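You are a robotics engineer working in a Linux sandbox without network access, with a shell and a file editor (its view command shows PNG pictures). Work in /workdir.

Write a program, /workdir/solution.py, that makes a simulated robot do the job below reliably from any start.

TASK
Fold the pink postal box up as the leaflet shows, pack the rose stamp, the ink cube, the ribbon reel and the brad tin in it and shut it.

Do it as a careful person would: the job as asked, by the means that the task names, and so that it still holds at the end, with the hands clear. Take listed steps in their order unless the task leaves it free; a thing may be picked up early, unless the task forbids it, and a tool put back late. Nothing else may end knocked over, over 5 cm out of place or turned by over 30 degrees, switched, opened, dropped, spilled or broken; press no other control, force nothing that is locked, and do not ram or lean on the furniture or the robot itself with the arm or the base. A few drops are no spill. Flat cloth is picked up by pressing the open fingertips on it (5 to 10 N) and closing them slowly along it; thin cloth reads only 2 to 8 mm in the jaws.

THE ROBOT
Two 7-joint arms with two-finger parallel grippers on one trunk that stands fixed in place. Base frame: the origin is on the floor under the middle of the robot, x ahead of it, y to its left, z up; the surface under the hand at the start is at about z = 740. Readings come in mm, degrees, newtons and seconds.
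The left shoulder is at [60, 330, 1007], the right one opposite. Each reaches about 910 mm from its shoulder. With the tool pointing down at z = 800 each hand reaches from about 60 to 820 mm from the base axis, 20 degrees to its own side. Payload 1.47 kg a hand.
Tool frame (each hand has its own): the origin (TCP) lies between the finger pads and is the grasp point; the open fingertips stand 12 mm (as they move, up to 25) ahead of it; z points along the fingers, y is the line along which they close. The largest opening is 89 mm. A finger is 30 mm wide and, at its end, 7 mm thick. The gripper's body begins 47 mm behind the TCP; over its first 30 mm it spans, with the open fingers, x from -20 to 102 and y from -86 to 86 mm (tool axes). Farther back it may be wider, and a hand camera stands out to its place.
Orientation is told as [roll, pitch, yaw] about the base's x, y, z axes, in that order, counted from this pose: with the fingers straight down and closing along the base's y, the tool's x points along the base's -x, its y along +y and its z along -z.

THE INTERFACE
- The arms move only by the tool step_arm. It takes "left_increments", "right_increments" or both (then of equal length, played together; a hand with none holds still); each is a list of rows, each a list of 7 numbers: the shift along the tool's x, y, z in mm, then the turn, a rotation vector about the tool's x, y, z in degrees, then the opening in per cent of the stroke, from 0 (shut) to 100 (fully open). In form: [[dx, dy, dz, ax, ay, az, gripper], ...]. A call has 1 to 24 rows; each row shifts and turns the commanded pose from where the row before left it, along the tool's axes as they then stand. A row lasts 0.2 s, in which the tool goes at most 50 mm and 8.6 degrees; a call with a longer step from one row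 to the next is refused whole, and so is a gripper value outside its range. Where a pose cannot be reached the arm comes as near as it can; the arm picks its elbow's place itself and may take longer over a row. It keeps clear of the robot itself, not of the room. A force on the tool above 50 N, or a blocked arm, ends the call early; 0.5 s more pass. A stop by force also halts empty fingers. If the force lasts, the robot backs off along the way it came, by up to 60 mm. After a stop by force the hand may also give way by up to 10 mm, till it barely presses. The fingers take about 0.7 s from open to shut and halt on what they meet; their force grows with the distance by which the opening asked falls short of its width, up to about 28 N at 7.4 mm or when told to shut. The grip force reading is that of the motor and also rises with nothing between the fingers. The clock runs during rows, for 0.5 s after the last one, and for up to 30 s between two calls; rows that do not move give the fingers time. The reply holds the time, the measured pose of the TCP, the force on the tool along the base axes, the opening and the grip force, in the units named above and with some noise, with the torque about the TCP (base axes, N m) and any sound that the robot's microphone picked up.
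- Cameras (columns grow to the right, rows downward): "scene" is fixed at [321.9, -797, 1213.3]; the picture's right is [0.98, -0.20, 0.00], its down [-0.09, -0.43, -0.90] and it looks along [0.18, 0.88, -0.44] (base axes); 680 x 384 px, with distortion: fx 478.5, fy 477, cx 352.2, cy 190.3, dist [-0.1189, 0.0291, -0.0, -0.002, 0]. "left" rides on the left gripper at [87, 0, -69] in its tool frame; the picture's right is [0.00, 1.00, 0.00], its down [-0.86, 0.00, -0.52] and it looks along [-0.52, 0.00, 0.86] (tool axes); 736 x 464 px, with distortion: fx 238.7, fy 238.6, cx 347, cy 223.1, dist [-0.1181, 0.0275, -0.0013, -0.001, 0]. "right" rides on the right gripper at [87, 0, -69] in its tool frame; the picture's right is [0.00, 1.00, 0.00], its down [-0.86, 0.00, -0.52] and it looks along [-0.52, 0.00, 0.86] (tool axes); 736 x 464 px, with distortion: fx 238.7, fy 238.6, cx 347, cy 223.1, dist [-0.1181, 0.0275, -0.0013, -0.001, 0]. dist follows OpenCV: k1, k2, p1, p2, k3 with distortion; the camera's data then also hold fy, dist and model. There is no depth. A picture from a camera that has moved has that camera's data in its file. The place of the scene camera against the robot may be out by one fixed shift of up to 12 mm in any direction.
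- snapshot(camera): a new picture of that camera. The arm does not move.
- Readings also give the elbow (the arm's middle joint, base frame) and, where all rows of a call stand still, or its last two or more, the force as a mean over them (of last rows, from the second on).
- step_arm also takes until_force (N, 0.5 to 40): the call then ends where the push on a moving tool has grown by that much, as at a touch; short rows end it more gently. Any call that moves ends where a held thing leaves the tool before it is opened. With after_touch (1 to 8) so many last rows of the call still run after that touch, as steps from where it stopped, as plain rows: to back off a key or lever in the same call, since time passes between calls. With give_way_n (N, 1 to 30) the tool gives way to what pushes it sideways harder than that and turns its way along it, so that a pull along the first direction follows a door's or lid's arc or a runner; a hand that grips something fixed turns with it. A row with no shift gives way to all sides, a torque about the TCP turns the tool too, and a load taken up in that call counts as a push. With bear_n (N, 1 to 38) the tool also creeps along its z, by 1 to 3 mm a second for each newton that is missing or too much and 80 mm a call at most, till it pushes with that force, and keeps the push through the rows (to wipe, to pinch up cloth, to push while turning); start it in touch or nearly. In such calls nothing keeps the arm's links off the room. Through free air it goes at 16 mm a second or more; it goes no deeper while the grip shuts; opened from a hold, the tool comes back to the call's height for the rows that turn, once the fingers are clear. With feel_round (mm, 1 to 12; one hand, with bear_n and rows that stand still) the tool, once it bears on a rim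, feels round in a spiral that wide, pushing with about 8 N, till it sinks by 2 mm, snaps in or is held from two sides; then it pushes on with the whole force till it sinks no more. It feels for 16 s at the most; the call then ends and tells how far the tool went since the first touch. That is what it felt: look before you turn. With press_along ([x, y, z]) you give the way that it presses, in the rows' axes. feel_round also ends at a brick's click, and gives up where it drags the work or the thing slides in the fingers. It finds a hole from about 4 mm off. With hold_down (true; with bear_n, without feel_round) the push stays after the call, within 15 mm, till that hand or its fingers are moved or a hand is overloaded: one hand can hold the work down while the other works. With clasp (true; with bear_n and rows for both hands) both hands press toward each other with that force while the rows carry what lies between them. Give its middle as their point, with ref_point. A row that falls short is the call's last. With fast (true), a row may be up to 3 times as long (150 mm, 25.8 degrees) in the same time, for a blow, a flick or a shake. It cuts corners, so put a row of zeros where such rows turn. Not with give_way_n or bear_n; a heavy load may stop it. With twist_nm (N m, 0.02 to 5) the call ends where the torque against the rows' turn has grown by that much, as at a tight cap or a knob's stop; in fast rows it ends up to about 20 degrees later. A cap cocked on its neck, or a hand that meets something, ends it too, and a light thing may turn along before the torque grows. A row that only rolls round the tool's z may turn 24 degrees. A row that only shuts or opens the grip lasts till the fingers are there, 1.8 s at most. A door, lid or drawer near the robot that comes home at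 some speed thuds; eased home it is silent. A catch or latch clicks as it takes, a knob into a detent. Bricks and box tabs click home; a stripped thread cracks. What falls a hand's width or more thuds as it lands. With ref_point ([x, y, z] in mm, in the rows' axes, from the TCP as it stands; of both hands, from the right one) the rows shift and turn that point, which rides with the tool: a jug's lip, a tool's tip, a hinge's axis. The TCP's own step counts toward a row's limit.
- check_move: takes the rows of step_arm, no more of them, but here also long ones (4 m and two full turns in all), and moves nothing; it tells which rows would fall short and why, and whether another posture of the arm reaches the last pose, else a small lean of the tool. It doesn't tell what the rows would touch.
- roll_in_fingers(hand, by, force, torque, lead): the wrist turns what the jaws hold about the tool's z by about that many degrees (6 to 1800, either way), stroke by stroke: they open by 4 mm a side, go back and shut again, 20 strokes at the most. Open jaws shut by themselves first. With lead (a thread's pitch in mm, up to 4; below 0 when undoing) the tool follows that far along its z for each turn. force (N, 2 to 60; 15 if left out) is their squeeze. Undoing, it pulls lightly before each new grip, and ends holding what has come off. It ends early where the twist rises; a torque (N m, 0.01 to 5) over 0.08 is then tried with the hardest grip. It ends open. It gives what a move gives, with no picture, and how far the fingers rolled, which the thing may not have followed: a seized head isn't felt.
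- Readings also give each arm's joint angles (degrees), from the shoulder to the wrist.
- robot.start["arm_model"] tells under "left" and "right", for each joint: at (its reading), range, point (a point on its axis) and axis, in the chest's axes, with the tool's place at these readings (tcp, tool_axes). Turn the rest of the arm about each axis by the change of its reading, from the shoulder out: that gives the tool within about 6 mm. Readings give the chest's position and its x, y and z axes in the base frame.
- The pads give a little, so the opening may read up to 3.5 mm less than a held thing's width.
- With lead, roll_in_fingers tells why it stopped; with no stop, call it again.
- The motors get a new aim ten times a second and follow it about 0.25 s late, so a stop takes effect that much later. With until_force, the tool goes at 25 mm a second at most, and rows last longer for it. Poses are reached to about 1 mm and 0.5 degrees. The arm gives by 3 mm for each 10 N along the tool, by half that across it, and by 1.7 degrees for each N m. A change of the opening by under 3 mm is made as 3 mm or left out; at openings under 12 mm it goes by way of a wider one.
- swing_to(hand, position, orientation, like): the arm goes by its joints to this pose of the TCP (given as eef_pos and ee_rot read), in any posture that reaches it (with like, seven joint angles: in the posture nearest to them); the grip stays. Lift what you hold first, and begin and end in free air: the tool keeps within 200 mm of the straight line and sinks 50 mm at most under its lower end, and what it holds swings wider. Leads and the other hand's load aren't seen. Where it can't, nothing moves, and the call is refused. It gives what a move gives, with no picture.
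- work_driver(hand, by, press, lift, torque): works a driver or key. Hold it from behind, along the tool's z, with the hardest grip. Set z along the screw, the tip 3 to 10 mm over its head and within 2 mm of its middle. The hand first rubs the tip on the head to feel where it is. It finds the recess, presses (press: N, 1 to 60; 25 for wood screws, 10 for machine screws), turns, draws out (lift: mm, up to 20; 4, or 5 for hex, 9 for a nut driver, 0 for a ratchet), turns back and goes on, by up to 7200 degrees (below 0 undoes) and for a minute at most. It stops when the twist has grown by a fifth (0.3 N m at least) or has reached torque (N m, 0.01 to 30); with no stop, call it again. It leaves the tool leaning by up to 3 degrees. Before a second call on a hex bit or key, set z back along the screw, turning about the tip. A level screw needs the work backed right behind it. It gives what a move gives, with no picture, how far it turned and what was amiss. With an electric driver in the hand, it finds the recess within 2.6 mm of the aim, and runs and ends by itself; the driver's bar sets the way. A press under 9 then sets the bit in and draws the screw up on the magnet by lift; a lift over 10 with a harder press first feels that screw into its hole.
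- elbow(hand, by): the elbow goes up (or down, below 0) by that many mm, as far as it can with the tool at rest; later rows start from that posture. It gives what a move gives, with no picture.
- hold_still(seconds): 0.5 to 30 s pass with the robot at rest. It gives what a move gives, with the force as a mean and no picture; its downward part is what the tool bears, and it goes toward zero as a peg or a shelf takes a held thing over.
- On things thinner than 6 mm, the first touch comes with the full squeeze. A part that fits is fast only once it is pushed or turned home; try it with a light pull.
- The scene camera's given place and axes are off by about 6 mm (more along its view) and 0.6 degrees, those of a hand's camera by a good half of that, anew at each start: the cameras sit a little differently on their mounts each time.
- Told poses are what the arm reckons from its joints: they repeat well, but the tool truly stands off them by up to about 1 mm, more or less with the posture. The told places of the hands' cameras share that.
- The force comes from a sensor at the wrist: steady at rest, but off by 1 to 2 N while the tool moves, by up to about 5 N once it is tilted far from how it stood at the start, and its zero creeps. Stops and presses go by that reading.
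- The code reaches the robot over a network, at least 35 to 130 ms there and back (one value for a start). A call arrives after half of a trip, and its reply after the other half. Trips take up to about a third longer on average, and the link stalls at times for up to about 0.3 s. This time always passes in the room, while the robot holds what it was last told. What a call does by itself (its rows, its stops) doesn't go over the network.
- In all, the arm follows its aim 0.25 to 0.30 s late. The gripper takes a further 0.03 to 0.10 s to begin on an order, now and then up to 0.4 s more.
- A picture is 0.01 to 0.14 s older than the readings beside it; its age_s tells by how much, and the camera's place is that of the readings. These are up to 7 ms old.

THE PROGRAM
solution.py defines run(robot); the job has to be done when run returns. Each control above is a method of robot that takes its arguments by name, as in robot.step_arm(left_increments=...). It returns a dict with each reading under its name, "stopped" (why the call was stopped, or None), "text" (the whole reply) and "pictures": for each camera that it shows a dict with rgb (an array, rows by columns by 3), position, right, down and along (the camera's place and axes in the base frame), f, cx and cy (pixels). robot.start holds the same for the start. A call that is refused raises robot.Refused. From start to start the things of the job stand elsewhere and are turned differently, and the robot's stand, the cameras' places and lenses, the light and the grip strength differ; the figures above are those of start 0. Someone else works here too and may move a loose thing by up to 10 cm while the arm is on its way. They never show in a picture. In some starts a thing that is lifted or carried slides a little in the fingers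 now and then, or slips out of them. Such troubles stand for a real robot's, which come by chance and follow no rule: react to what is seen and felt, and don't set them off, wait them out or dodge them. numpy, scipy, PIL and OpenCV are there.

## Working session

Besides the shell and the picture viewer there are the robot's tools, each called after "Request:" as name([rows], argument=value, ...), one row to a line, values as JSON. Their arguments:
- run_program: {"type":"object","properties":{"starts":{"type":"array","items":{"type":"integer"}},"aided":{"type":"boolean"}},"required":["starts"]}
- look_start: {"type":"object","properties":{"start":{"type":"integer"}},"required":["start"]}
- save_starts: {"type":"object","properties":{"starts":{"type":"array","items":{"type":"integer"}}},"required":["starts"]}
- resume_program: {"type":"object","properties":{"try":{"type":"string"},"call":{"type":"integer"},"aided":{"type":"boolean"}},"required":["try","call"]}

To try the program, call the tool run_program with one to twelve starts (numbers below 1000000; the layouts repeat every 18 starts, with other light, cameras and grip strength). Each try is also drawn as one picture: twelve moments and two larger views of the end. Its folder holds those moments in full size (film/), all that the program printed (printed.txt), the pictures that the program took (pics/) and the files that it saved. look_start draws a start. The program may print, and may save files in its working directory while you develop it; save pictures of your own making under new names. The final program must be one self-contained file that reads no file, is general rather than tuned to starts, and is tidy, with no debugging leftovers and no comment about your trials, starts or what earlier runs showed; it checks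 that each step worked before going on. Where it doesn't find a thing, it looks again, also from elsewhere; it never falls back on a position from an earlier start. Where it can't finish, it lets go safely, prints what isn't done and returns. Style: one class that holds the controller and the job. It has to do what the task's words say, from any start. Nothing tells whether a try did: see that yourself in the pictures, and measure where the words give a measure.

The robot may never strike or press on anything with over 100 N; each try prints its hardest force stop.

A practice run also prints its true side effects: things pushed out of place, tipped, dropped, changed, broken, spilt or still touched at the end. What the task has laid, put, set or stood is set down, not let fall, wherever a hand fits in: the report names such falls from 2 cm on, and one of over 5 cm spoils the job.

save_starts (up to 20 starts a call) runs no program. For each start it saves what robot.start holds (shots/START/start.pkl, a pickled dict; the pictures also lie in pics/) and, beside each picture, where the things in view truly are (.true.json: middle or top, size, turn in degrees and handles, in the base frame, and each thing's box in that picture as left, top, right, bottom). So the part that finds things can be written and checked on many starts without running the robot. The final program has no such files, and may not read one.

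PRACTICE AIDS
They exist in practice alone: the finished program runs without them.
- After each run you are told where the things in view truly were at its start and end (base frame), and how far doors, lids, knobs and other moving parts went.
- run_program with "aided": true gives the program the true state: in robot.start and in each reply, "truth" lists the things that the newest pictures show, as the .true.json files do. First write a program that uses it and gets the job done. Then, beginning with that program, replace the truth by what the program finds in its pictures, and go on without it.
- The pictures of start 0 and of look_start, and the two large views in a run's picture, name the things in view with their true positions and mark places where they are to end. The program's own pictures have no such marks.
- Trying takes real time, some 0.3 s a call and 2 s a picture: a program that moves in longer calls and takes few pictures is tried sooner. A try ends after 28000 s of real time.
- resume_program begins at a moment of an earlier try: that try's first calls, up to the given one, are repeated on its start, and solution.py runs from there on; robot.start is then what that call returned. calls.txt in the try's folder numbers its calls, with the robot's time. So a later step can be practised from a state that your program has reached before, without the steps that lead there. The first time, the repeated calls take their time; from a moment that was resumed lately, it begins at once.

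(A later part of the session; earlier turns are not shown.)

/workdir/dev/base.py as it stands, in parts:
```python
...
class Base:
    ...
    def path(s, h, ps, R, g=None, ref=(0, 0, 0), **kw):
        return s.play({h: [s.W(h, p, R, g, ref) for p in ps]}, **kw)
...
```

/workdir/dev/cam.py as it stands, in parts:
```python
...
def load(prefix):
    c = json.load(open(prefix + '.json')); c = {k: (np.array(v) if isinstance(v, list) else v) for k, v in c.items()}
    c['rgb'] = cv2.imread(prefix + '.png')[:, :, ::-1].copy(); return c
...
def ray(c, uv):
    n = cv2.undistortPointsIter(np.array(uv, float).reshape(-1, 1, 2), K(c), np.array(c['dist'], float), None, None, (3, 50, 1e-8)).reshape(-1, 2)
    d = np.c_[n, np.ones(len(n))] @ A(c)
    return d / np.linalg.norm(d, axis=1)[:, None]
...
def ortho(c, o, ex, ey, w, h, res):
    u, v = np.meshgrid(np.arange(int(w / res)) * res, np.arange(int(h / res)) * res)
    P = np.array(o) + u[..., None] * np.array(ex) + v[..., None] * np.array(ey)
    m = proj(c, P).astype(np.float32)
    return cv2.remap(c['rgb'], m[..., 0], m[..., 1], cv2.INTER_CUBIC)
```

Request:
resume_program(try="058_start17", call=244, aided=true)

```text
start 17: the program ran to its end; ended at 530 s after 55 calls; force stops 0; side effects: none; picture: runs/059_start17/film.png
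truly, at the start (base frame, mm): pink postal box middle [414.0, 24.0, 741.0], turned -171.0 degrees; rose stamp middle [601.0, -68.0, 750.0], turned 28.0 degrees; pink postal box inside top [415.0, 23.0, 743.0], turned -171.0 degrees; ink cube middle [623.0, 87.0, 750.0], turned 8.0 degrees; ribbon reel middle [641.0, -158.0, 750.0], turned 55.0 degrees; brad tin middle [613.0, -347.0, 750.0], turned 116.0 degrees; pink postal box lid flap middle [464.0, -278.0, 741.0], turned to 0.0 degrees (shut 90.0, open 0.0); pink postal box lid middle [448.0, -182.0, 741.0], turned to 0.0 degrees (shut 90.0, open 0.0); pink postal box right lid wing middle [353.0, -201.0, 741.0], turned to 0.0 degrees (shut 90.0, open 0.0); pink postal box front wall middle [397.0, 130.0, 741.0], turned to -0.0 degrees (shut 90.0, open 0.0); pink postal box wall top middle [393.0, 159.0, 741.0], turned to -0.0 degrees (shut 90.0, open 0.0); pink postal box inner wall middle [388.0, 187.0, 741.0], turned to -0.0 degrees (shut 90.0, open 0.0); pink postal box left lid wing middle [544.0, -170.0, 741.0], turned to 0.0 degrees (shut 90.0, open 0.0); pink postal box right front ear middle [292.0, 113.0, 741.0], turned to -0.0 degrees (shut 90.0, open 0.0); pink postal box back wall middle [432.0, -82.0, 741.0], turned to -0.0 degrees (shut 90.0, open 0.0); pink postal box left front ear middle [503.0, 148.0, 741.0], turned to -0.0 degrees (shut 90.0, open 0.0)
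truly, at the end (base frame, mm): pink postal box middle [412.0, 27.0, 741.0], turned -170.0 degrees; pink postal box wall top middle [399.0, 105.0, 793.0], turned to 90.4 degrees (shut 90.0, open 0.0); pink postal box front wall middle [399.0, 108.0, 767.0], turned to 89.4 degrees (shut 90.0, open 0.0); pink postal box lid flap middle [401.0, 96.0, 770.0], turned to 86.8 degrees (shut 90.0, open 0.0); pink postal box inner wall middle [400.0, 101.0, 767.0], turned to 88.8 degrees (shut 90.0, open 0.0); pink postal box back wall middle [426.0, -54.0, 767.0], turned to 87.5 degrees (shut 90.0, open 0.0); pink postal box left front ear middle [451.0, 113.0, 767.0], turned to 89.6 degrees (shut 90.0, open 0.0); pink postal box left back ear middle [478.0, -41.0, 767.0], turned to 89.4 degrees (shut 90.0, open 0.0); pink postal box lid middle [414.0, 20.0, 792.0], turned to 92.9 degrees (shut 90.0, open 0.0); pink postal box right lid wing middle [337.0, 10.0, 772.0], turned to 88.7 degrees (shut 90.0, open 0.0); pink postal box left lid wing middle [490.0, 36.0, 772.0], turned to 87.9 degrees (shut 90.0, open 0.0); pink postal box right side middle [333.0, 14.0, 767.0], turned to 91.3 degrees (shut 90.0, open 0.0); pink postal box left side middle [493.0, 41.0, 767.0], turned to 89.5 degrees (shut 90.0, open 0.0); feed table middle [454.0, 380.0, 765.0], turned -90.0 degrees; crank middle [349.0, 415.0, 750.0], turned 0.0 degrees; bridge plate middle [554.0, 410.0, 755.0], turned -90.0 degrees
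truly, parts that move: pink postal box lid flap turns from 90 (shut) to 0 (open) degrees: 0 at the start, 0 to 105 on the way, 86.8 at the end; pink postal box lid turns from 90 (shut) to 0 (open) degrees: 0 at the start, -0.6 to 92.9 on the way, 92.9 at the end; pink postal box right lid wing turns from 90 (shut) to 0 (open) degrees: 0 at the start, 0 to 89.5 on the way, 88.7 at the end; pink postal box front wall turns from 90 (shut) to 0 (open) degrees: -0 at the start, -0 to 89.9 on the way, 89.4 at the end; pink postal box wall top turns from 90 (shut) to 0 (open) degrees: -0 at the start, -0 to 90.7 on the way, 90.4 at the end; pink postal box inner wall turns from 90 (shut) to 0 (open) degrees: -0 at the start, -0 to 88.8 on the way, 88.8 at the end; pink postal box left lid wing turns from 90 (shut) to 0 (open) degrees: 0 at the start, 0 to 87.9 on the way, 87.9 at the end; pink postal box right front ear turns from 90 (shut) to 0 (open) degrees: -0 at the start, -0 to -0 on the way, -0 at the end
under t493 r tip[   0.5 -264.4   51. ] F[0.7 1.3 1.2] w0.0 oF[-0.5  0.3 -0.3] | bw=29 llw=86 ls=90 lf=65 rlw=89 rs=91 box 413,25,741 -171 t0
[121.0, -21.9, -107.9, 151.9, 83.0, 26.5, -60.4] [89.3, -88.3, -103.7, 127.7, -35.5, 59.8, 3.9]
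115 t497 r tip[  0.9 -64.  103.4] F[ 0.3 -0.   2.8] w0.0 oF[-0.4  1.6 -0.6] | bw=90 llw=86 lid=19 lf=65 rlw=89 box 413,27,741 -171 t0
121 t499 r tip[  1.1 -76.1  72.1] F[ 1.3 -1.1  1.7] w82.9 oF[-0.5  2.2  0.1] | bw=90 llw=86 ls=90 lid=26 rlw=89 box 412,26,743 -171 t1
137 t501 r tip[  0.4 -65.2  66.7] F[ 0.9 -1.1  2.2] w80.6 oF[-0.6  2.   0.2] | bw=90 llw=86 ls=90 lid=42 rlw=89 box 412,27,741 -171 t0
155 t503 r tip[  0.2 -55.2  59.4] F[ 0.9 -0.3  1.7] w74.2 oF[-0.6  1.6 -0.1] | bw=90 llw=88 lid=62 lf=65 rlw=90 rs=91 box 412,27,741 -171 t0
F up t505 l tip[ -0.3  96.1 114.2] F[-0.4 -0.1  0.4] w0.0 oF[0.7 1.2 2. ] | bw=90 llw=88 ls=90 lid=60 lf=65 rlw=90 rs=91 box 411,34,741 -171 t0
tucked t507 l tip[ 0.8 68.7 91.9] F[-0.5  3.6  0.8] w0.0 oF[ 0.8 -0.5  3. ] | bw=84 llw=88 ls=90 lid=69 lf=105 rlw=90 rs=91 box 412,29,741 -171 t0
167 t509 l tip[ 0.3 74.1 60. ] F[0.3 3.2 0. ] w0.0 oF[ 0.  -0.5  3.8] | bw=86 llw=88 ls=90 lid=80 lf=105 rlw=89 rs=91 box 413,25,741 -170 t0
F off t511 l tip[ -0.4 102.5 106.2] F[-0.5 -0.   0. ] w0.0 oF[ 0.5 -0.5  3.3] | bw=86 llw=88 ls=90 lid=80 lf=92 rlw=89 rs=91 box 413,25,741 -170 t0
181 t517 r tip[  0.7 -51.4  44.9] F[-0.   0.5  1.2] w69.4 oF[-0.4  0.5  0. ] | bw=90 llw=88 ls=90 lid=91 lf=89 rlw=89 rs=91 box 412,27,741 -170 t0
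K off t519 r tip[ -0.  -99.6 114.3] F[0.4 0.4 0.1] w69.4 oF[-0.3  0.5 -0.3] | bw=88 llw=88 ls=90 lid=93 lf=87 rlw=89 rs=91 box 412,27,741 -170 t0
later t530 r tip[  0.2 -99.5 114.3] F[0.6 0.7 0. ] w69.4 oF[-0.2  0.3 -0.3] | bw=88 llw=88 ls=90 lid=93 lf=87 rlw=89 rs=91 box 412,27,741 -170 t0
```

View /workdir/runs/059_start17/film.png

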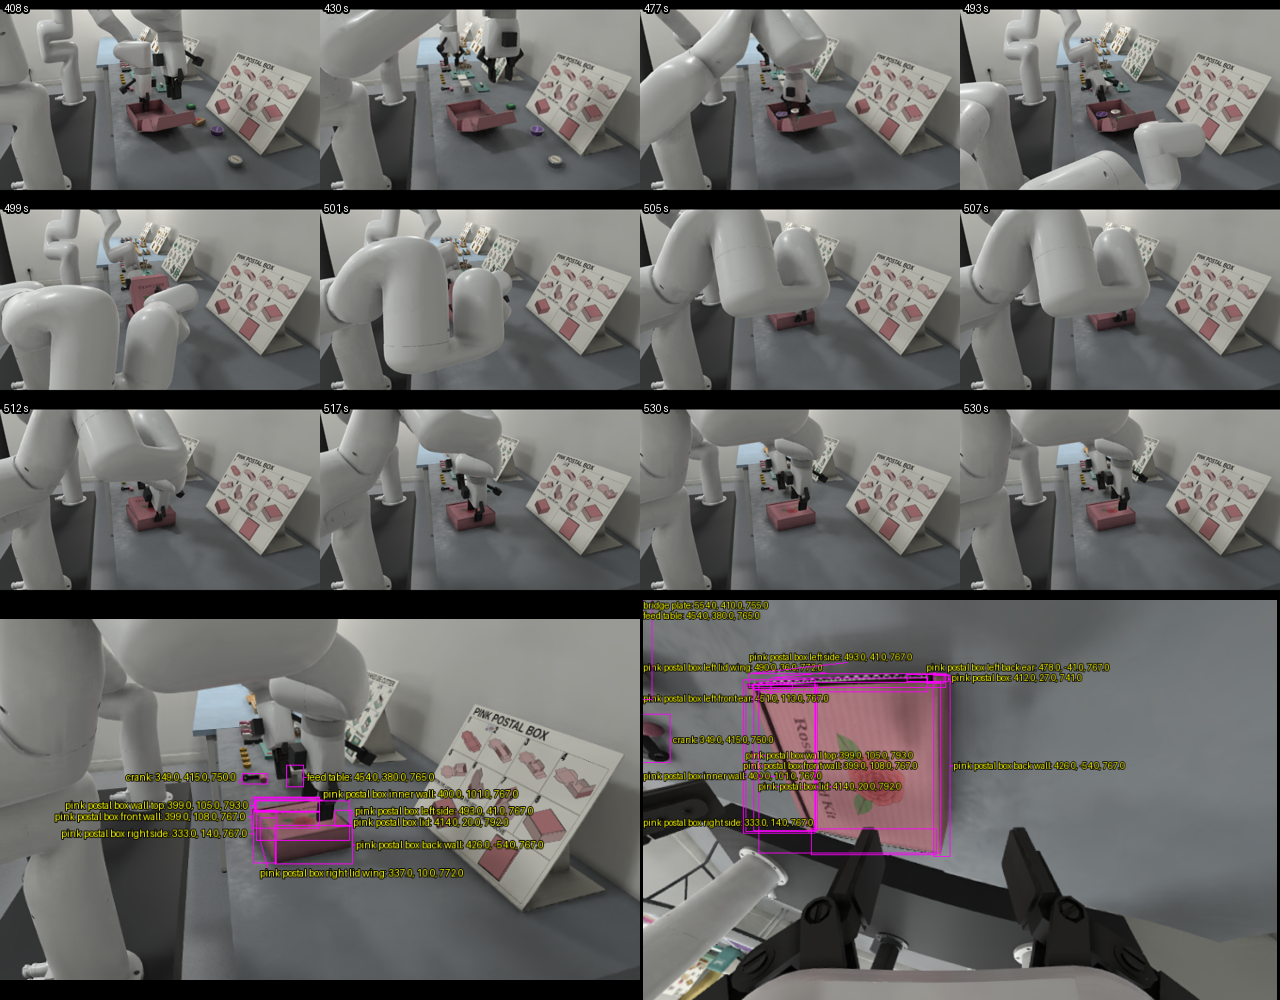

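```bash
cd /workdir; cp dev/e.py dev/e_shut.py
```

```text
(no output)
```

View /workdir/pics/top.png

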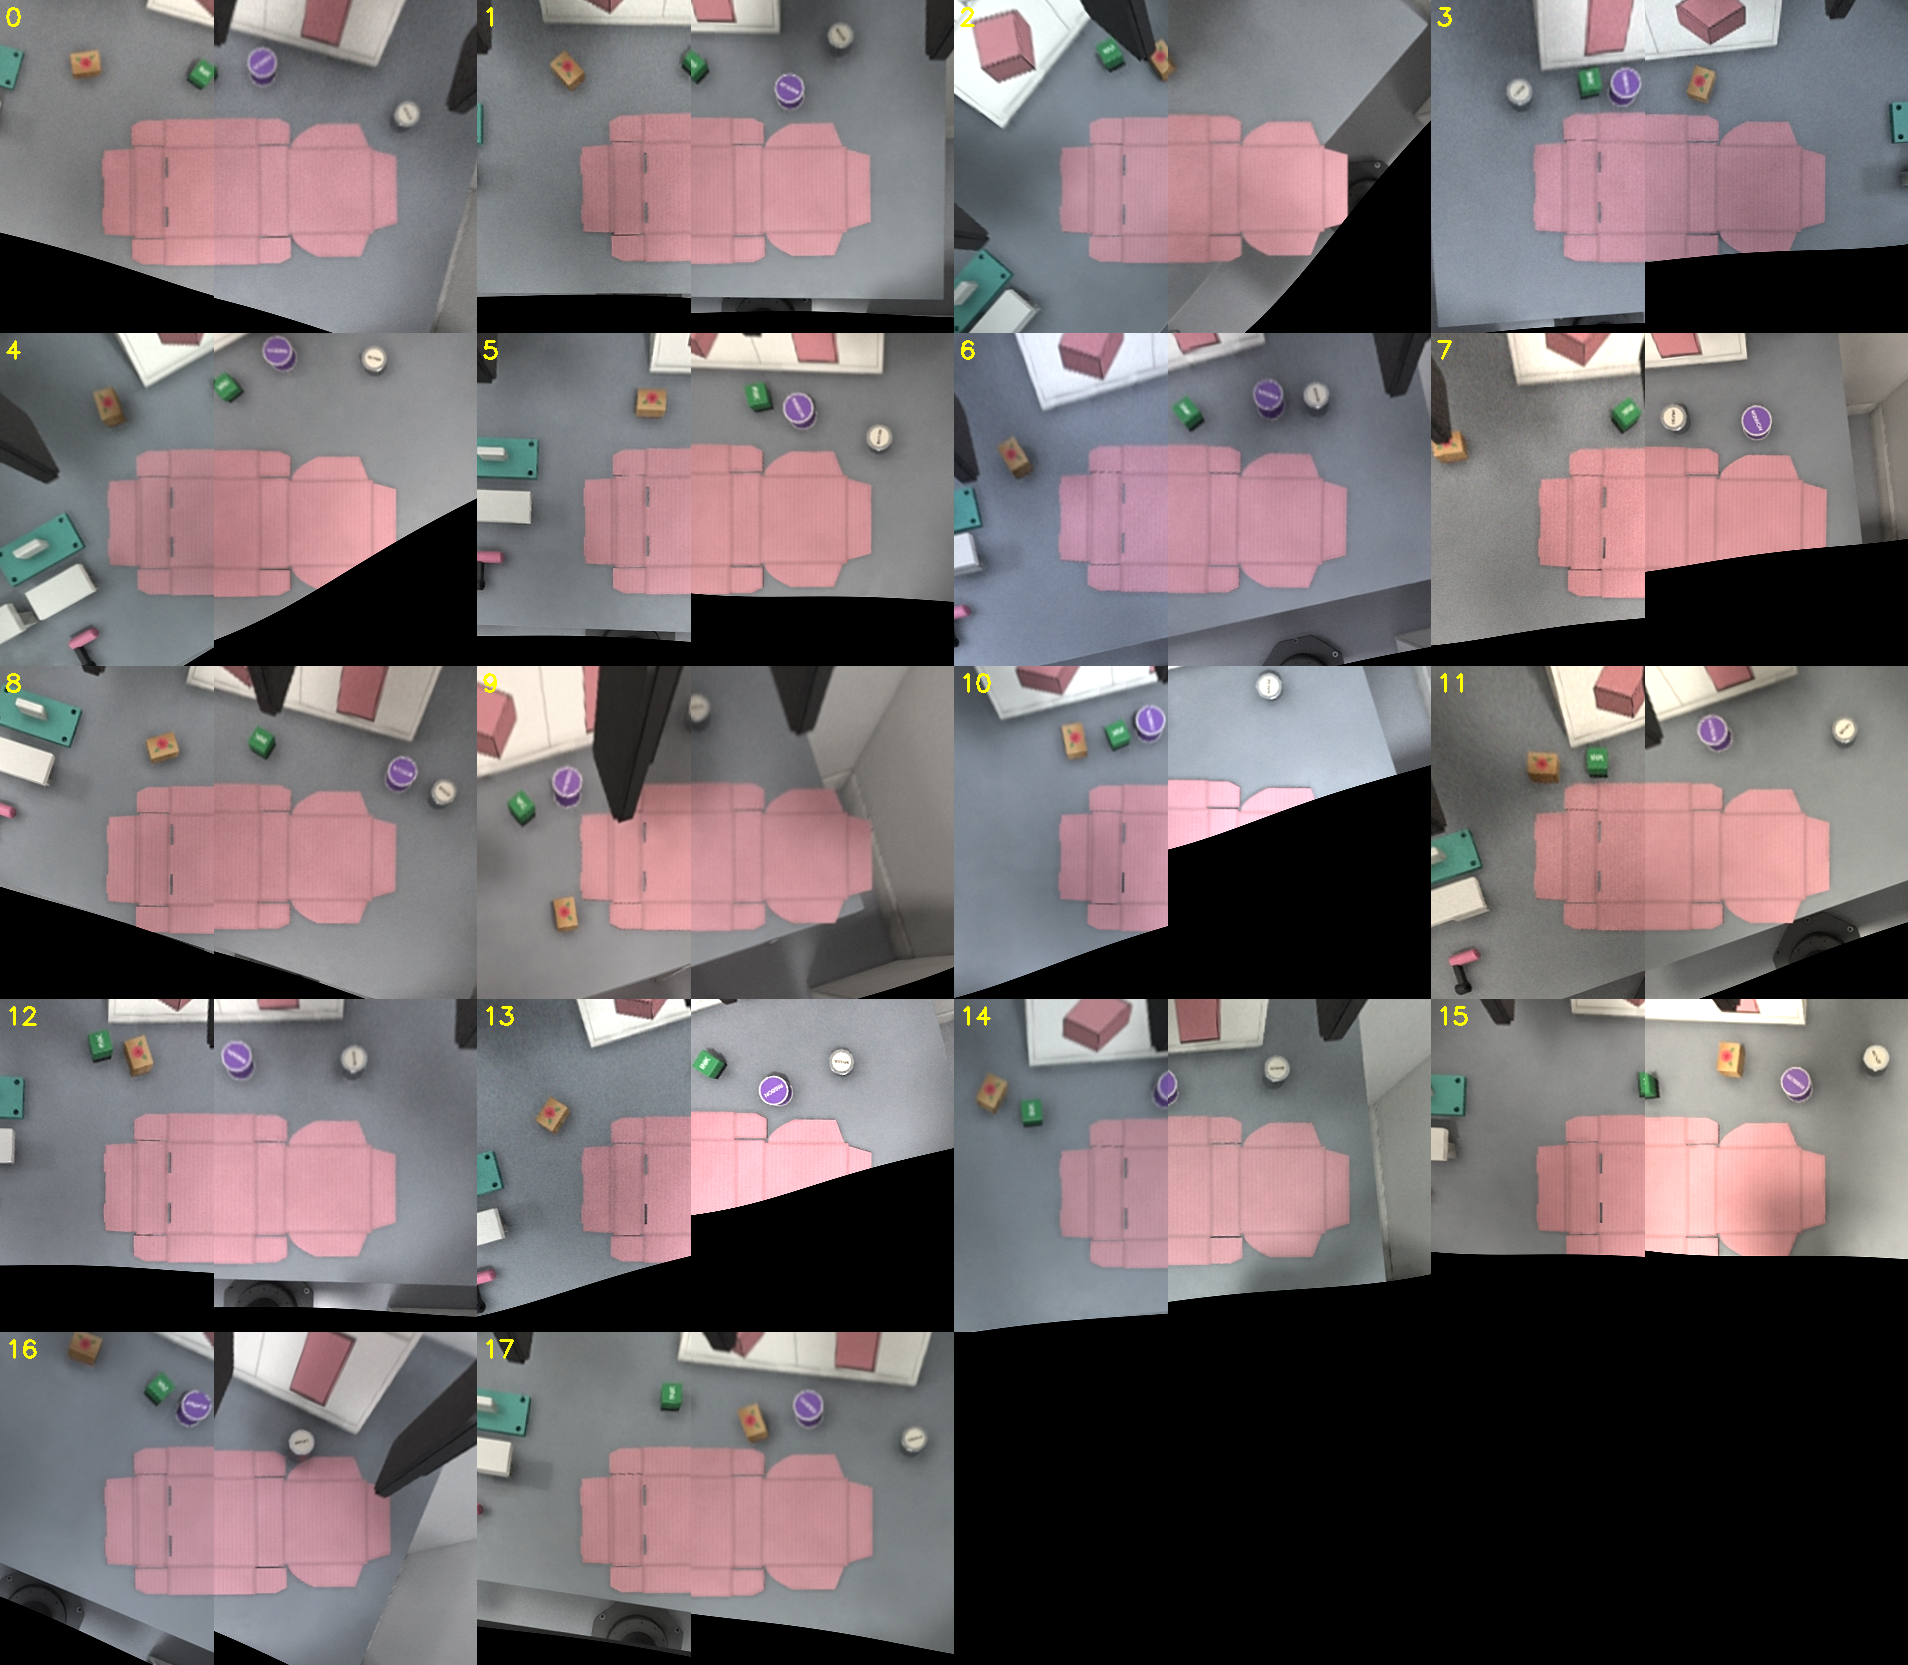

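```bash
cd /workdir; cat dev/reach.py dev/arm.py dev/cam.py dev/mock.py; python3 - <<'E'
import json,pickle,numpy as np,glob
for k in range(18):
    T={}
    for f in glob.glob(f'shots/{k}/pics/*.true.json'):
        d=json.load(open(f))
        for t in (d if isinstance(d,list) else d.get('things',[])): T[t['name']]=t
    s=pickle.load(open(f'shots/{k}/start.pkl','rb'))
    b=T['pink postal box']; l=T.get('postal box leaflet',{})
    print(k,[round(v) for v in b['centre'][:2]],round((b['yaw']%360)-180),'leaf',l.get('centre'),l.get('yaw'),'cam',np.round(s['pictures']['scene']['position']),[ (n[:5],[round(v) for v in T[n]['centre'][:2]]) for n in ('rose stamp','ink cube','ribbon reel','brad tin') if n in T])
print(l); print(s['arm_model']['left']); print([k for k in s])
E
```

```text
import json,glob,numpy as np,pickle
from scipy.spatial.transform import Rotation as Rot
def lay(k):
    T={}
    for f in glob.glob(f'/workdir/shots/{k}/pics/*.true.json'):
        j=json.load(open(f)); j=j if isinstance(j,list) else j.get('things',j.get('truth'))
        for t in j: T[t['name']]=t
    return T
if __name__=='__main__':
  P={'sideFar K':('K',(88,-50,1),(4,0)),'sideNear K':('K',(-88,-50,1),(-4,0)),'base F':('F',(0,25,3),(0,40)),'base K':('K',(0,-40,3),(0,-40)),'earFar F':('F',(105,125,20),(0,10)),'inner F':('F',(-30,195,1),(0,0)),'roll F':('F',(-30,50,70),(-15,0)),'top K':('K',(58,78,55),(0,-20)),'lid F':('F',(0,-160,3),(0,32)),'wingFar K':('K',(80,-240,1),(4,0)),'wingNear':('K',(-80,-240,1),(-4,0)),'flap K':('K',(0,-340,1),(0,0))}
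  print('  cx   cy yaw',*[n[:9].rjust(9) for n in P])
  for k in range(18):
    T=lay(k); b=T['pink postal box']; c=np.array(b['centre']); yaw=b['yaw']
    st=pickle.load(open(f'/workdir/shots/{k}/start.pkl','rb')); ch=np.array(st['chest position']); A=np.array(st['chest axes'])
    m=1 if np.cos(np.radians(yaw))<0 else -1
    B=Rot.from_euler('z',yaw-180*(m>0),degrees=True).as_matrix()@np.diag([1,m,1])
    o=[]
    for n,(h,p,l) in P.items():
        sh=ch+A.T@np.array([60,330*m*(1 if h=='F' else -1),0])
        a=np.hypot(*l); d=np.array([0,0,1.]) if not a else np.array([l[0]/a*np.sin(np.radians(a)),l[1]/a*np.sin(np.radians(a)),np.cos(np.radians(a))])
        w=np.array([c[0],c[1],740])+B@(np.array(p)+d*271)
        o.append(np.linalg.norm(w-sh))
    print(f'{k:2} {c[0]:.0f} {c[1]:4.0f} {(yaw-180*(m>0)+180)%360-180:3.0f}',*[f'{x:9.0f}' for x in o])
import numpy as np, pickle
from scipy.spatial.transform import Rotation as Rot
M = pickle.load(open('/workdir/shots/0/start.pkl','rb'))['arm_model']
def fk(h, q):
    m = M[h]; R = np.eye(3); t = np.array([0, 0, 1007.0]); P = []; A = []
    for a, p, q0, qi in zip(m['axis'], m['point'], m['at'], q):
        a = R @ np.array(a); p = R @ np.array(p) + t
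        D = Rot.from_rotvec(a * np.radians(qi - q0)).as_matrix()
        R = D @ R; t = D @ (t - p) + p; P.append(p); A.append(a)
    return R @ np.array(m['tcp']) + t, R @ np.array(m['tool_axes']).T, np.array(P), np.array(A)
import numpy as np, cv2, json
def load(prefix):
    c = json.load(open(prefix + '.json')); c = {k: (np.array(v) if isinstance(v, list) else v) for k, v in c.items()}
    c['rgb'] = cv2.imread(prefix + '.png')[:, :, ::-1].copy(); return c
def K(c): return np.array([[c['f'], 0, c['cx']], [0, c.get('fy', c['f']), c['cy']], [0, 0, 1.0]])
def A(c): return np.array([c['right'], c['down'], c['along']], float)
def ray(c, uv):
    n = cv2.undistortPointsIter(np.array(uv, float).reshape(-1, 1, 2), K(c), np.array(c['dist'], float), None, None, (3, 50, 1e-8)).reshape(-1, 2)
    d = np.c_[n, np.ones(len(n))] @ A(c)
    return d / np.linalg.norm(d, axis=1)[:, None]
def proj(c, P):
    q = (np.asarray(P, float) - c['position']) @ A(c).T
    x, y = q[..., 0] / q[..., 2], q[..., 1] / q[..., 2]
    k1, k2, p1, p2, k3 = c['dist']; r2 = x * x + y * y
    f = 1 + k1 * r2 + k2 * r2 ** 2 + k3 * r2 ** 3
    u = c['f'] * (x * f + 2 * p1 * x * y + p2 * (r2 + 2 * x * x)) + c['cx']
    v = c['fy'] * (y * f + p1 * (r2 + 2 * y * y) + 2 * p2 * x * y) + c['cy']
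    bad = q[..., 2] < 1
    return np.stack([np.where(bad, -1e4, u), np.where(bad, -1e4, v)], -1)
def tri(cs, uvs):
    M = np.zeros((3, 3)); b = np.zeros(3)
    for c, uv in zip(cs, uvs):
        d = ray(c, uv)[0]; Q = np.eye(3) - np.outer(d, d); M += Q; b += Q @ c['position']
    return np.linalg.solve(M, b)
def ortho(c, o, ex, ey, w, h, res):
    u, v = np.meshgrid(np.arange(int(w / res)) * res, np.arange(int(h / res)) * res)
    P = np.array(o) + u[..., None] * np.array(ex) + v[..., None] * np.array(ey)
    m = proj(c, P).astype(np.float32)
    return cv2.remap(c['rgb'], m[..., 0], m[..., 1], cv2.INTER_CUBIC)
"""runs solution.py against ideal kinematics with random forces: catches coding errors only"""
import sys, json, pickle, glob, runpy, io, contextlib, os, numpy as np
from scipy.spatial.transform import Rotation as Rot
R0 = np.diag([-1., 1, -1])
class Robot:
    class Refused(Exception): pass
    def __init__(s, n):
        s.start = pickle.load(open(f'/workdir/shots/{n}/start.pkl', 'rb'))
        T = {t['name']: t for f in glob.glob(f'/workdir/shots/{n}/pics/*.true.json') for t in json.load(open(f))['things']}
        s.start['truth'] = list(T.values()); s.now = dict(s.start); s.calls = 0; s.rng = np.random.default_rng(1)
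    def step_arm(s, **k):
        s.calls += 1; s.now = dict(s.now)
        for h in ('left', 'right'):
            p = np.array(s.now[h + '_eef_pos'], float); R = Rot.from_euler('xyz', s.now[h + '_ee_rot'], degrees=True).as_matrix() @ R0
            rows = k.get(h + '_increments', [])
            assert len(rows) <= 24
            for r in rows:
                assert np.linalg.norm(r[:3]) <= 50.01 * (3 if k.get('fast') else 1) and np.linalg.norm(r[3:6]) <= (24 if np.hypot(r[3], r[4]) < 1e-3 else 8.6) and 0 <= r[6] <= 100, r
                p = p + R @ r[:3]; R = R @ Rot.from_rotvec(r[3:6], degrees=True).as_matrix(); s.now[h + '_grip_width'] = r[6] * .887
            s.now[h + '_eef_pos'] = list(p); s.now[h + '_ee_rot'] = list(Rot.from_matrix(R @ R0).as_euler('xyz', degrees=True))
            s.now[h + '_wrist_force'] = list(s.rng.choice([-6, 6], 3))
        s.now['t'] += .5 + .2 * max(len(k.get(h + '_increments', [])) for h in ('left', 'right')); s.now['stopped'] = None
        return s.now
    def hold_still(s, seconds): s.now['t'] += seconds; return s.now
    def snapshot(s, camera): return s.now
r = Robot(int(sys.argv[1]) if len(sys.argv) > 1 else 0)
os.chdir('/tmp')
with contextlib.redirect_stdout(io.StringIO()) as o: runpy.run_path('/workdir/solution.py')['run'](r)
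print('mock ok', r.calls, 'calls', round(r.now['t']), 's; last:', o.getvalue().splitlines()[-1][:60])
0 [439, -4] 16 leaf None None cam [ 322. -797. 1213.] [('rose ', [595, 272]), ('ink c', [636, 68]), ('ribbo', [673, -29]), ('brad ', [655, -295])]
1 [442, 17] 1 leaf None None cam [ 259. -774. 1236.] [('rose ', [641, 232]), ('ink c', [660, 6]), ('ribbo', [619, -164]), ('brad ', [712, -252])]
2 [513, 88] -49 leaf None None cam [ 336.  730. 1178.] [('rose ', [665, -80]), ('ink c', [741, -27]), ('ribbo', [673, -290]), ('brad ', [750, -93])]
3 [470, -68] -176 leaf None None cam [  61. -697. 1145.] [('rose ', [642, 53]), ('ink c', [654, -149]), ('ribbo', [643, -89]), ('brad ', [644, -270])]
4 [445, 161] -29 leaf None None cam [ 113. -656. 1132.] [('rose ', [710, 222]), ('ink c', [644, 19]), ('ribbo', [652, -92]), ('brad ', [558, -233])]
5 [452, 7] 2 leaf None None cam [ -23.  940. 1108.] [('rose ', [657, 87]), ('ink c', [667, -120]), ('ribbo', [646, -192]), ('brad ', [603, -330])]
6 [559, 60] -13 leaf None None cam [ 227.  700. 1195.] [('rose ', [716, 297]), ('ink c', [723, -28]), ('ribbo', [717, -172]), ('brad ', [700, -253])]
7 [455, -61] -7 leaf None None cam [  74. -728. 1216.] [('rose ', [624, 265]), ('ink c', [641, -43]), ('ribbo', [600, -285]), ('brad ', [622, -149])]
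8 [407, 77] 18 leaf None None cam [ -24. 1029. 1265.] [('rose ', [565, 226]), ('ink c', [624, 56]), ('ribbo', [647, -196]), ('brad ', [637, -276])]
9 [536, -225] -18 leaf None None cam [ -72. -793. 1236.] [('rose ', [497, 16]), ('ink c', [700, 32]), ('ribbo', [712, -56]), ('brad ', [767, -320])]
10 [385, -8] -18 leaf None None cam [ 335.  706. 1135.] [('rose ', [630, 85]), ('ink c', [618, 10]), ('ribbo', [620, -51]), ('brad ', [607, -281])]
11 [495, 111] -19 leaf None None cam [ 116. -717. 1048.] [('rose ', [694, 225]), ('ink c', [672, 132]), ('ribbo', [656, -81]), ('brad ', [582, -296])]
12 [409, -51] 2 leaf None None cam [ 274. -824. 1232.] [('rose ', [629, 90]), ('ink c', [644, 155]), ('ribbo', [630, -99]), ('brad ', [632, -298])]
13 [378, 16] -15 leaf None None cam [  83.  998. 1271.] [('rose ', [567, 213]), ('ink c', [574, -80]), ('ribbo', [499, -181]), ('brad ', [517, -307])]
14 [409, -170] -6 leaf None None cam [ 122. -944. 1071.] [('rose ', [608, 122]), ('ink c', [568, 57]), ('ribbo', [586, -186]), ('brad ', [593, -383])]
15 [400, 9] 2 leaf None None cam [ -67. -801. 1068.] [('rose ', [636, -147]), ('ink c', [584, 6]), ('ribbo', [597, -264]), ('brad ', [643, -401])]
16 [466, -192] 23 leaf None None cam [  82.  572. 1049.] [('rose ', [656, 136]), ('ink c', [639, -13]), ('ribbo', [631, -81]), ('brad ', [651, -287])]
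17 [414, 24] 9 leaf None None cam [ 275. -839. 1191.] [('rose ', [601, -68]), ('ink c', [623, 87]), ('ribbo', [641, -158]), ('brad ', [613, -347])]
{}
{'at': [60.99, -23.09, -22.34, 119.32, -8.65, 82.33, -138.49], 'range': [[-175.0, 175.0], [-116.0, 118.0], [-175.0, 175.0], [-3.0, 181.0], [-175.0, 175.0], [-95.0, 178.0], [-175.0, 175.0]], 'point': [[60.0, 330.0, 0.0], [60.0, 330.0, 0.0], [4.3, 430.5, 269.5], [43.4, 401.1, 288.6], [313.2, 178.3, 318.5], [313.2, 178.3, 318.5], [370.1, 128.1, 221.5]], 'axis': [[0.0, 0.0, -1.0], [0.8745, 0.485, 0.0], [0.1902, -0.343, -0.9199], [0.6394, 0.7543, -0.1491], [-0.7427, 0.656, 0.1343], [0.662, 0.7495, 0.0], [0.0006, -0.0006, 1.0]], 'slides': [False, False, False, False, False, False, False], 'tcp': [370.0, 128.2, 71.7], 'tool_axes': [[-1.0, -0.001, 0.0006], [-0.001, 1.0, 0.0006], [-0.0006, 0.0006, -1.0]]}
['stopped', 'text', 't', 'left_eef_pos', 'left_ee_rot', 'left_wrist_force', 'left_moment', 'left_grip_width', 'left_finger_force', 'left_joint angles', 'left_elbow', 'right_eef_pos', 'right_ee_rot', 'right_wrist_force', 'right_moment', 'right_grip_width', 'right_finger_force', 'right_joint angles', 'right_elbow', 'chest position', 'chest axes', 'pictures', 'arm_model']
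```

```bash
cd /workdir; python3 -c "
from PIL import Image, ImageDraw
ks=[9,16,14,7,13,2]
W=Image.new('RGB',(1360,1152))
for i,k in enumerate(ks):
    m=Image.open(f'shots/{k}/pics/000_scene.png'); ImageDraw.Draw(m).text((5,5),str(k),fill='yellow'); W.paste(m,((i%2)*680,(i//2)*384))
W.save('pics/t.png')
W=Image.new('RGB',(1472,928))
for i,k in enumerate([9,16,14,7]):
    m=Image.open(f'shots/{k}/pics/000_right.png'); ImageDraw.Draw(m).text((5,5),str(k),fill='yellow'); W.paste(m,((i%2)*736,(i//2)*464))
W.save('pics/t2.png')
"
```

```text
(no output)
```

View /workdir/pics/t.png

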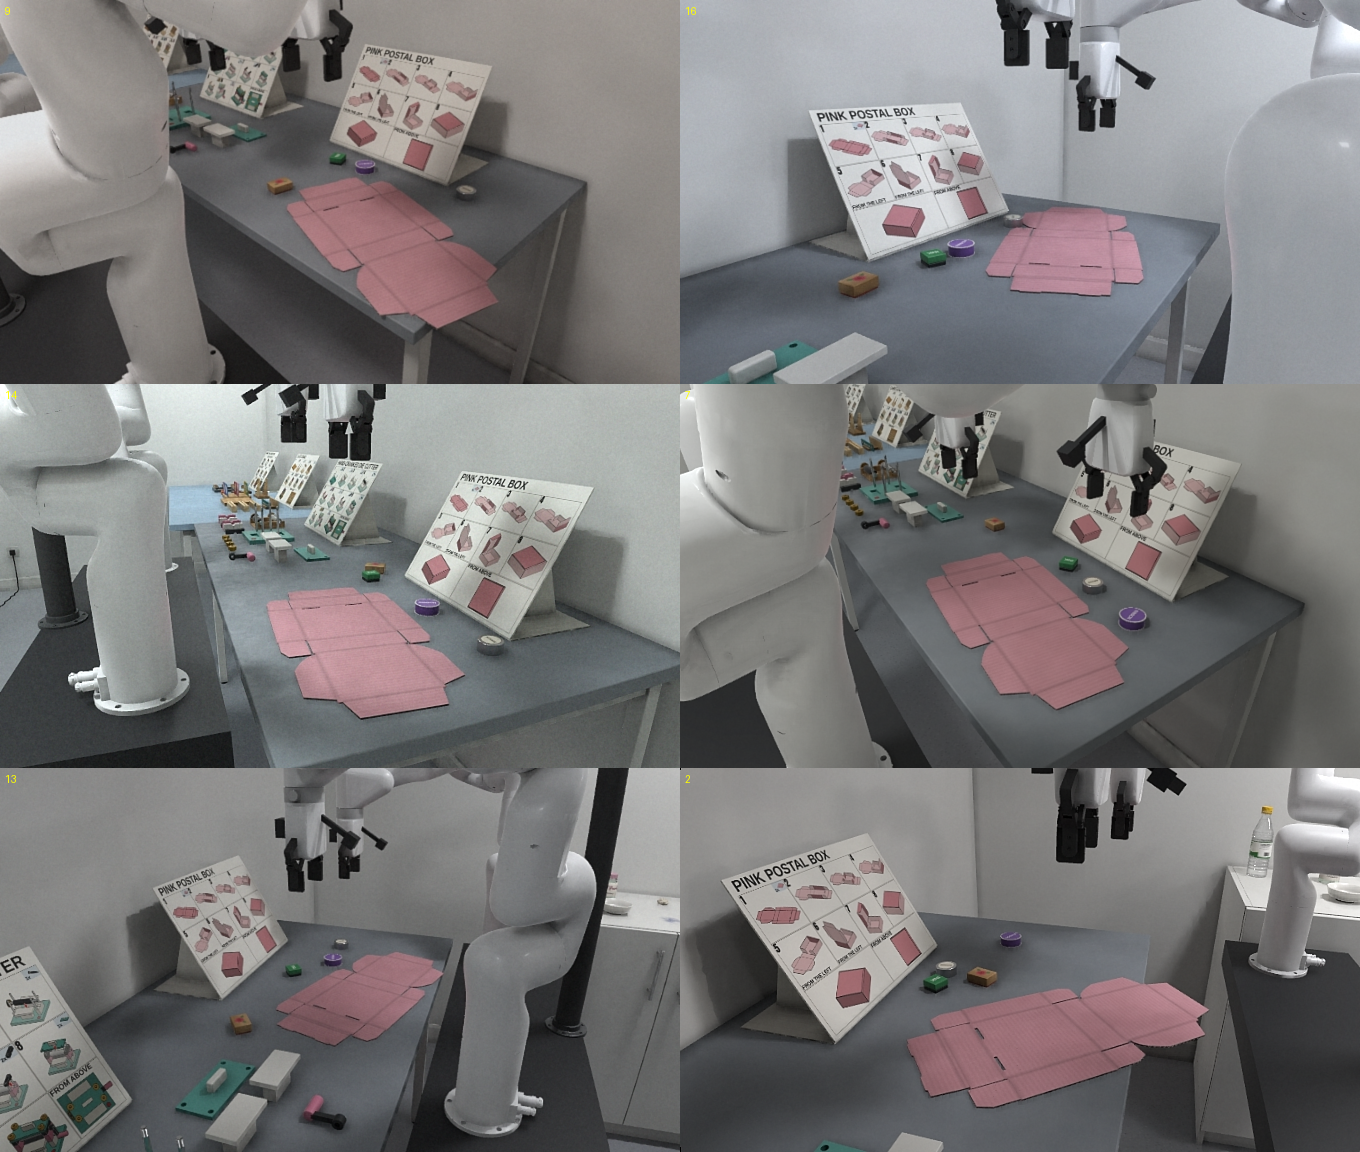

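View /workdir/pics/t2.png

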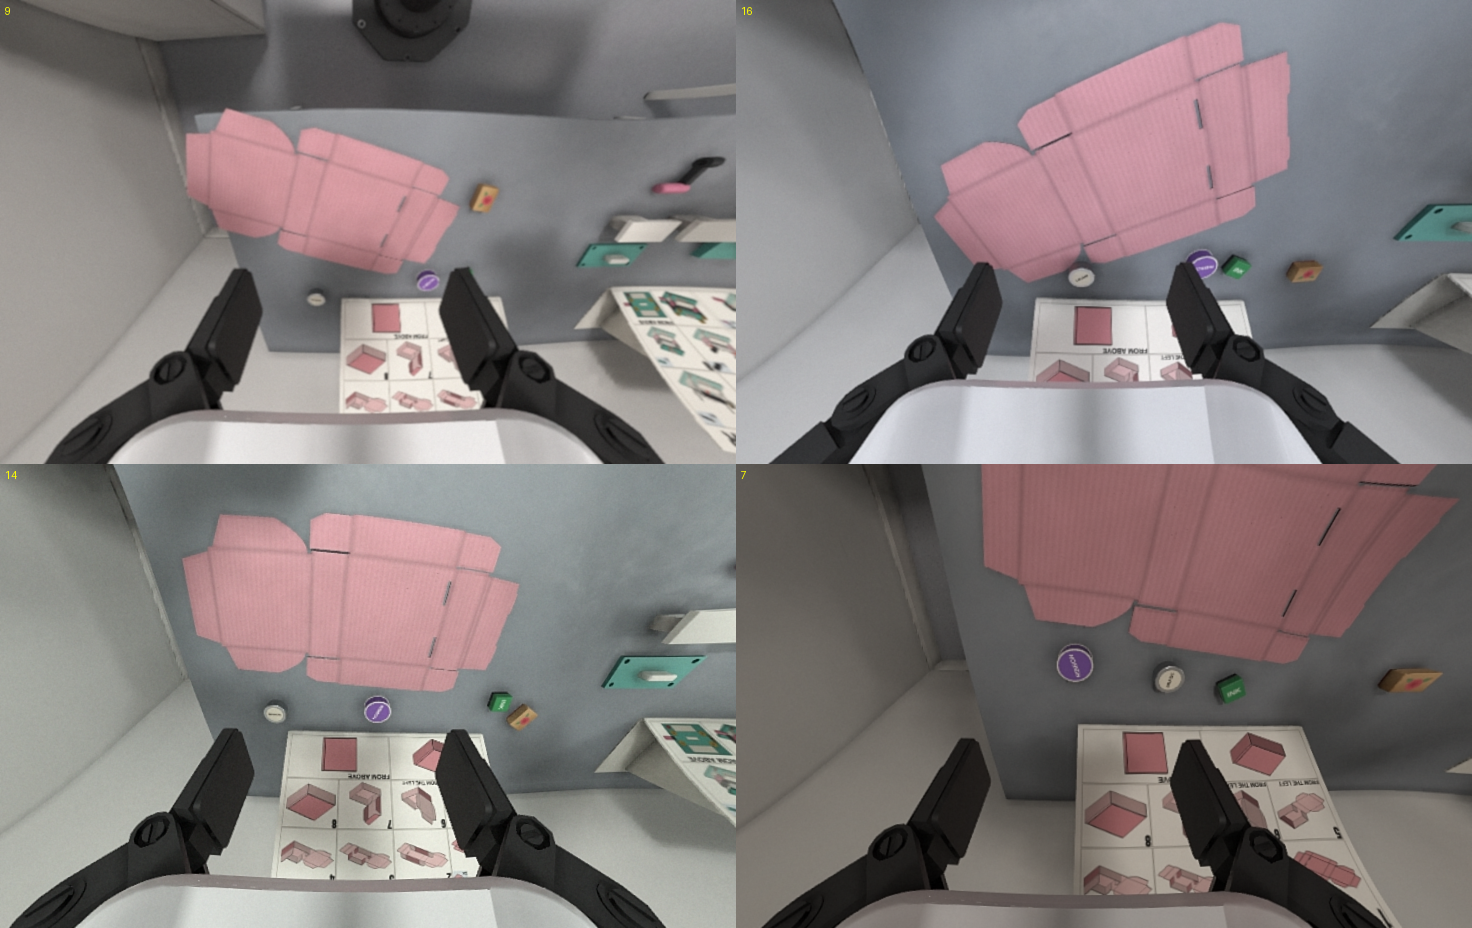

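```bash
cd /workdir; cat > dev/topw.py <<'E'
import sys; sys.path.insert(0,'dev')
from cam import *; from reach import lay
W=[]
for k in range(18):
    cs=[load(f'shots/{k}/pics/000_{h}') for h in ('left','right')]
    ims=[ortho(c,(950,600,741),(0,-1,0),(-1,0,0),1300,850,3) for c in cs]
    im=np.where((np.arange(ims[0].shape[1])<200)[None,:,None],ims[0],ims[1]).copy()
    for x in range(200,950,100): cv2.line(im,(0,(950-x)//3),(8,(950-x)//3),(255,255,0)); cv2.putText(im,str(x//100),(10,(950-x)//3+4),0,.35,(255,255,0))
    for y in range(-600,601,200): cv2.line(im,((600-y)//3,0),((600-y)//3,8),(255,255,0)); cv2.putText(im,str(y//100),((600-y)//3-6,20),0,.35,(255,255,0))
    P=lambda x,y:(int((600-y)/3),int((950-x)/3))
    cv2.rectangle(im,P(420+133,20+190),P(420-133,20-328),(0,255,255))
    cv2.putText(im,str(k),(30,45),0,.7,(255,0,0),2); W.append(im)
W+=[W[0]*0]*2
cv2.imwrite('pics/t.png',np.vstack([np.hstack(W[i:i+4]) for i in range(0,20,4)])[:,:,::-1])
for k,uv in [(9,(160,75)),(14,(150,100)),(7,(165,90))]:
    c=load(f'shots/{k}/pics/000_right'); d=ray(c,[uv])[0]; print(k,c['position']-d*c['position'][2]/d[2])
E
python3 dev/topw.py
```

```text
9 [  243.16252762 -1068.34820417     0.        ]
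14 [  337.10903005 -1136.22471737     0.        ]
7 [  452.36676303 -1031.40906215     0.        ]
```

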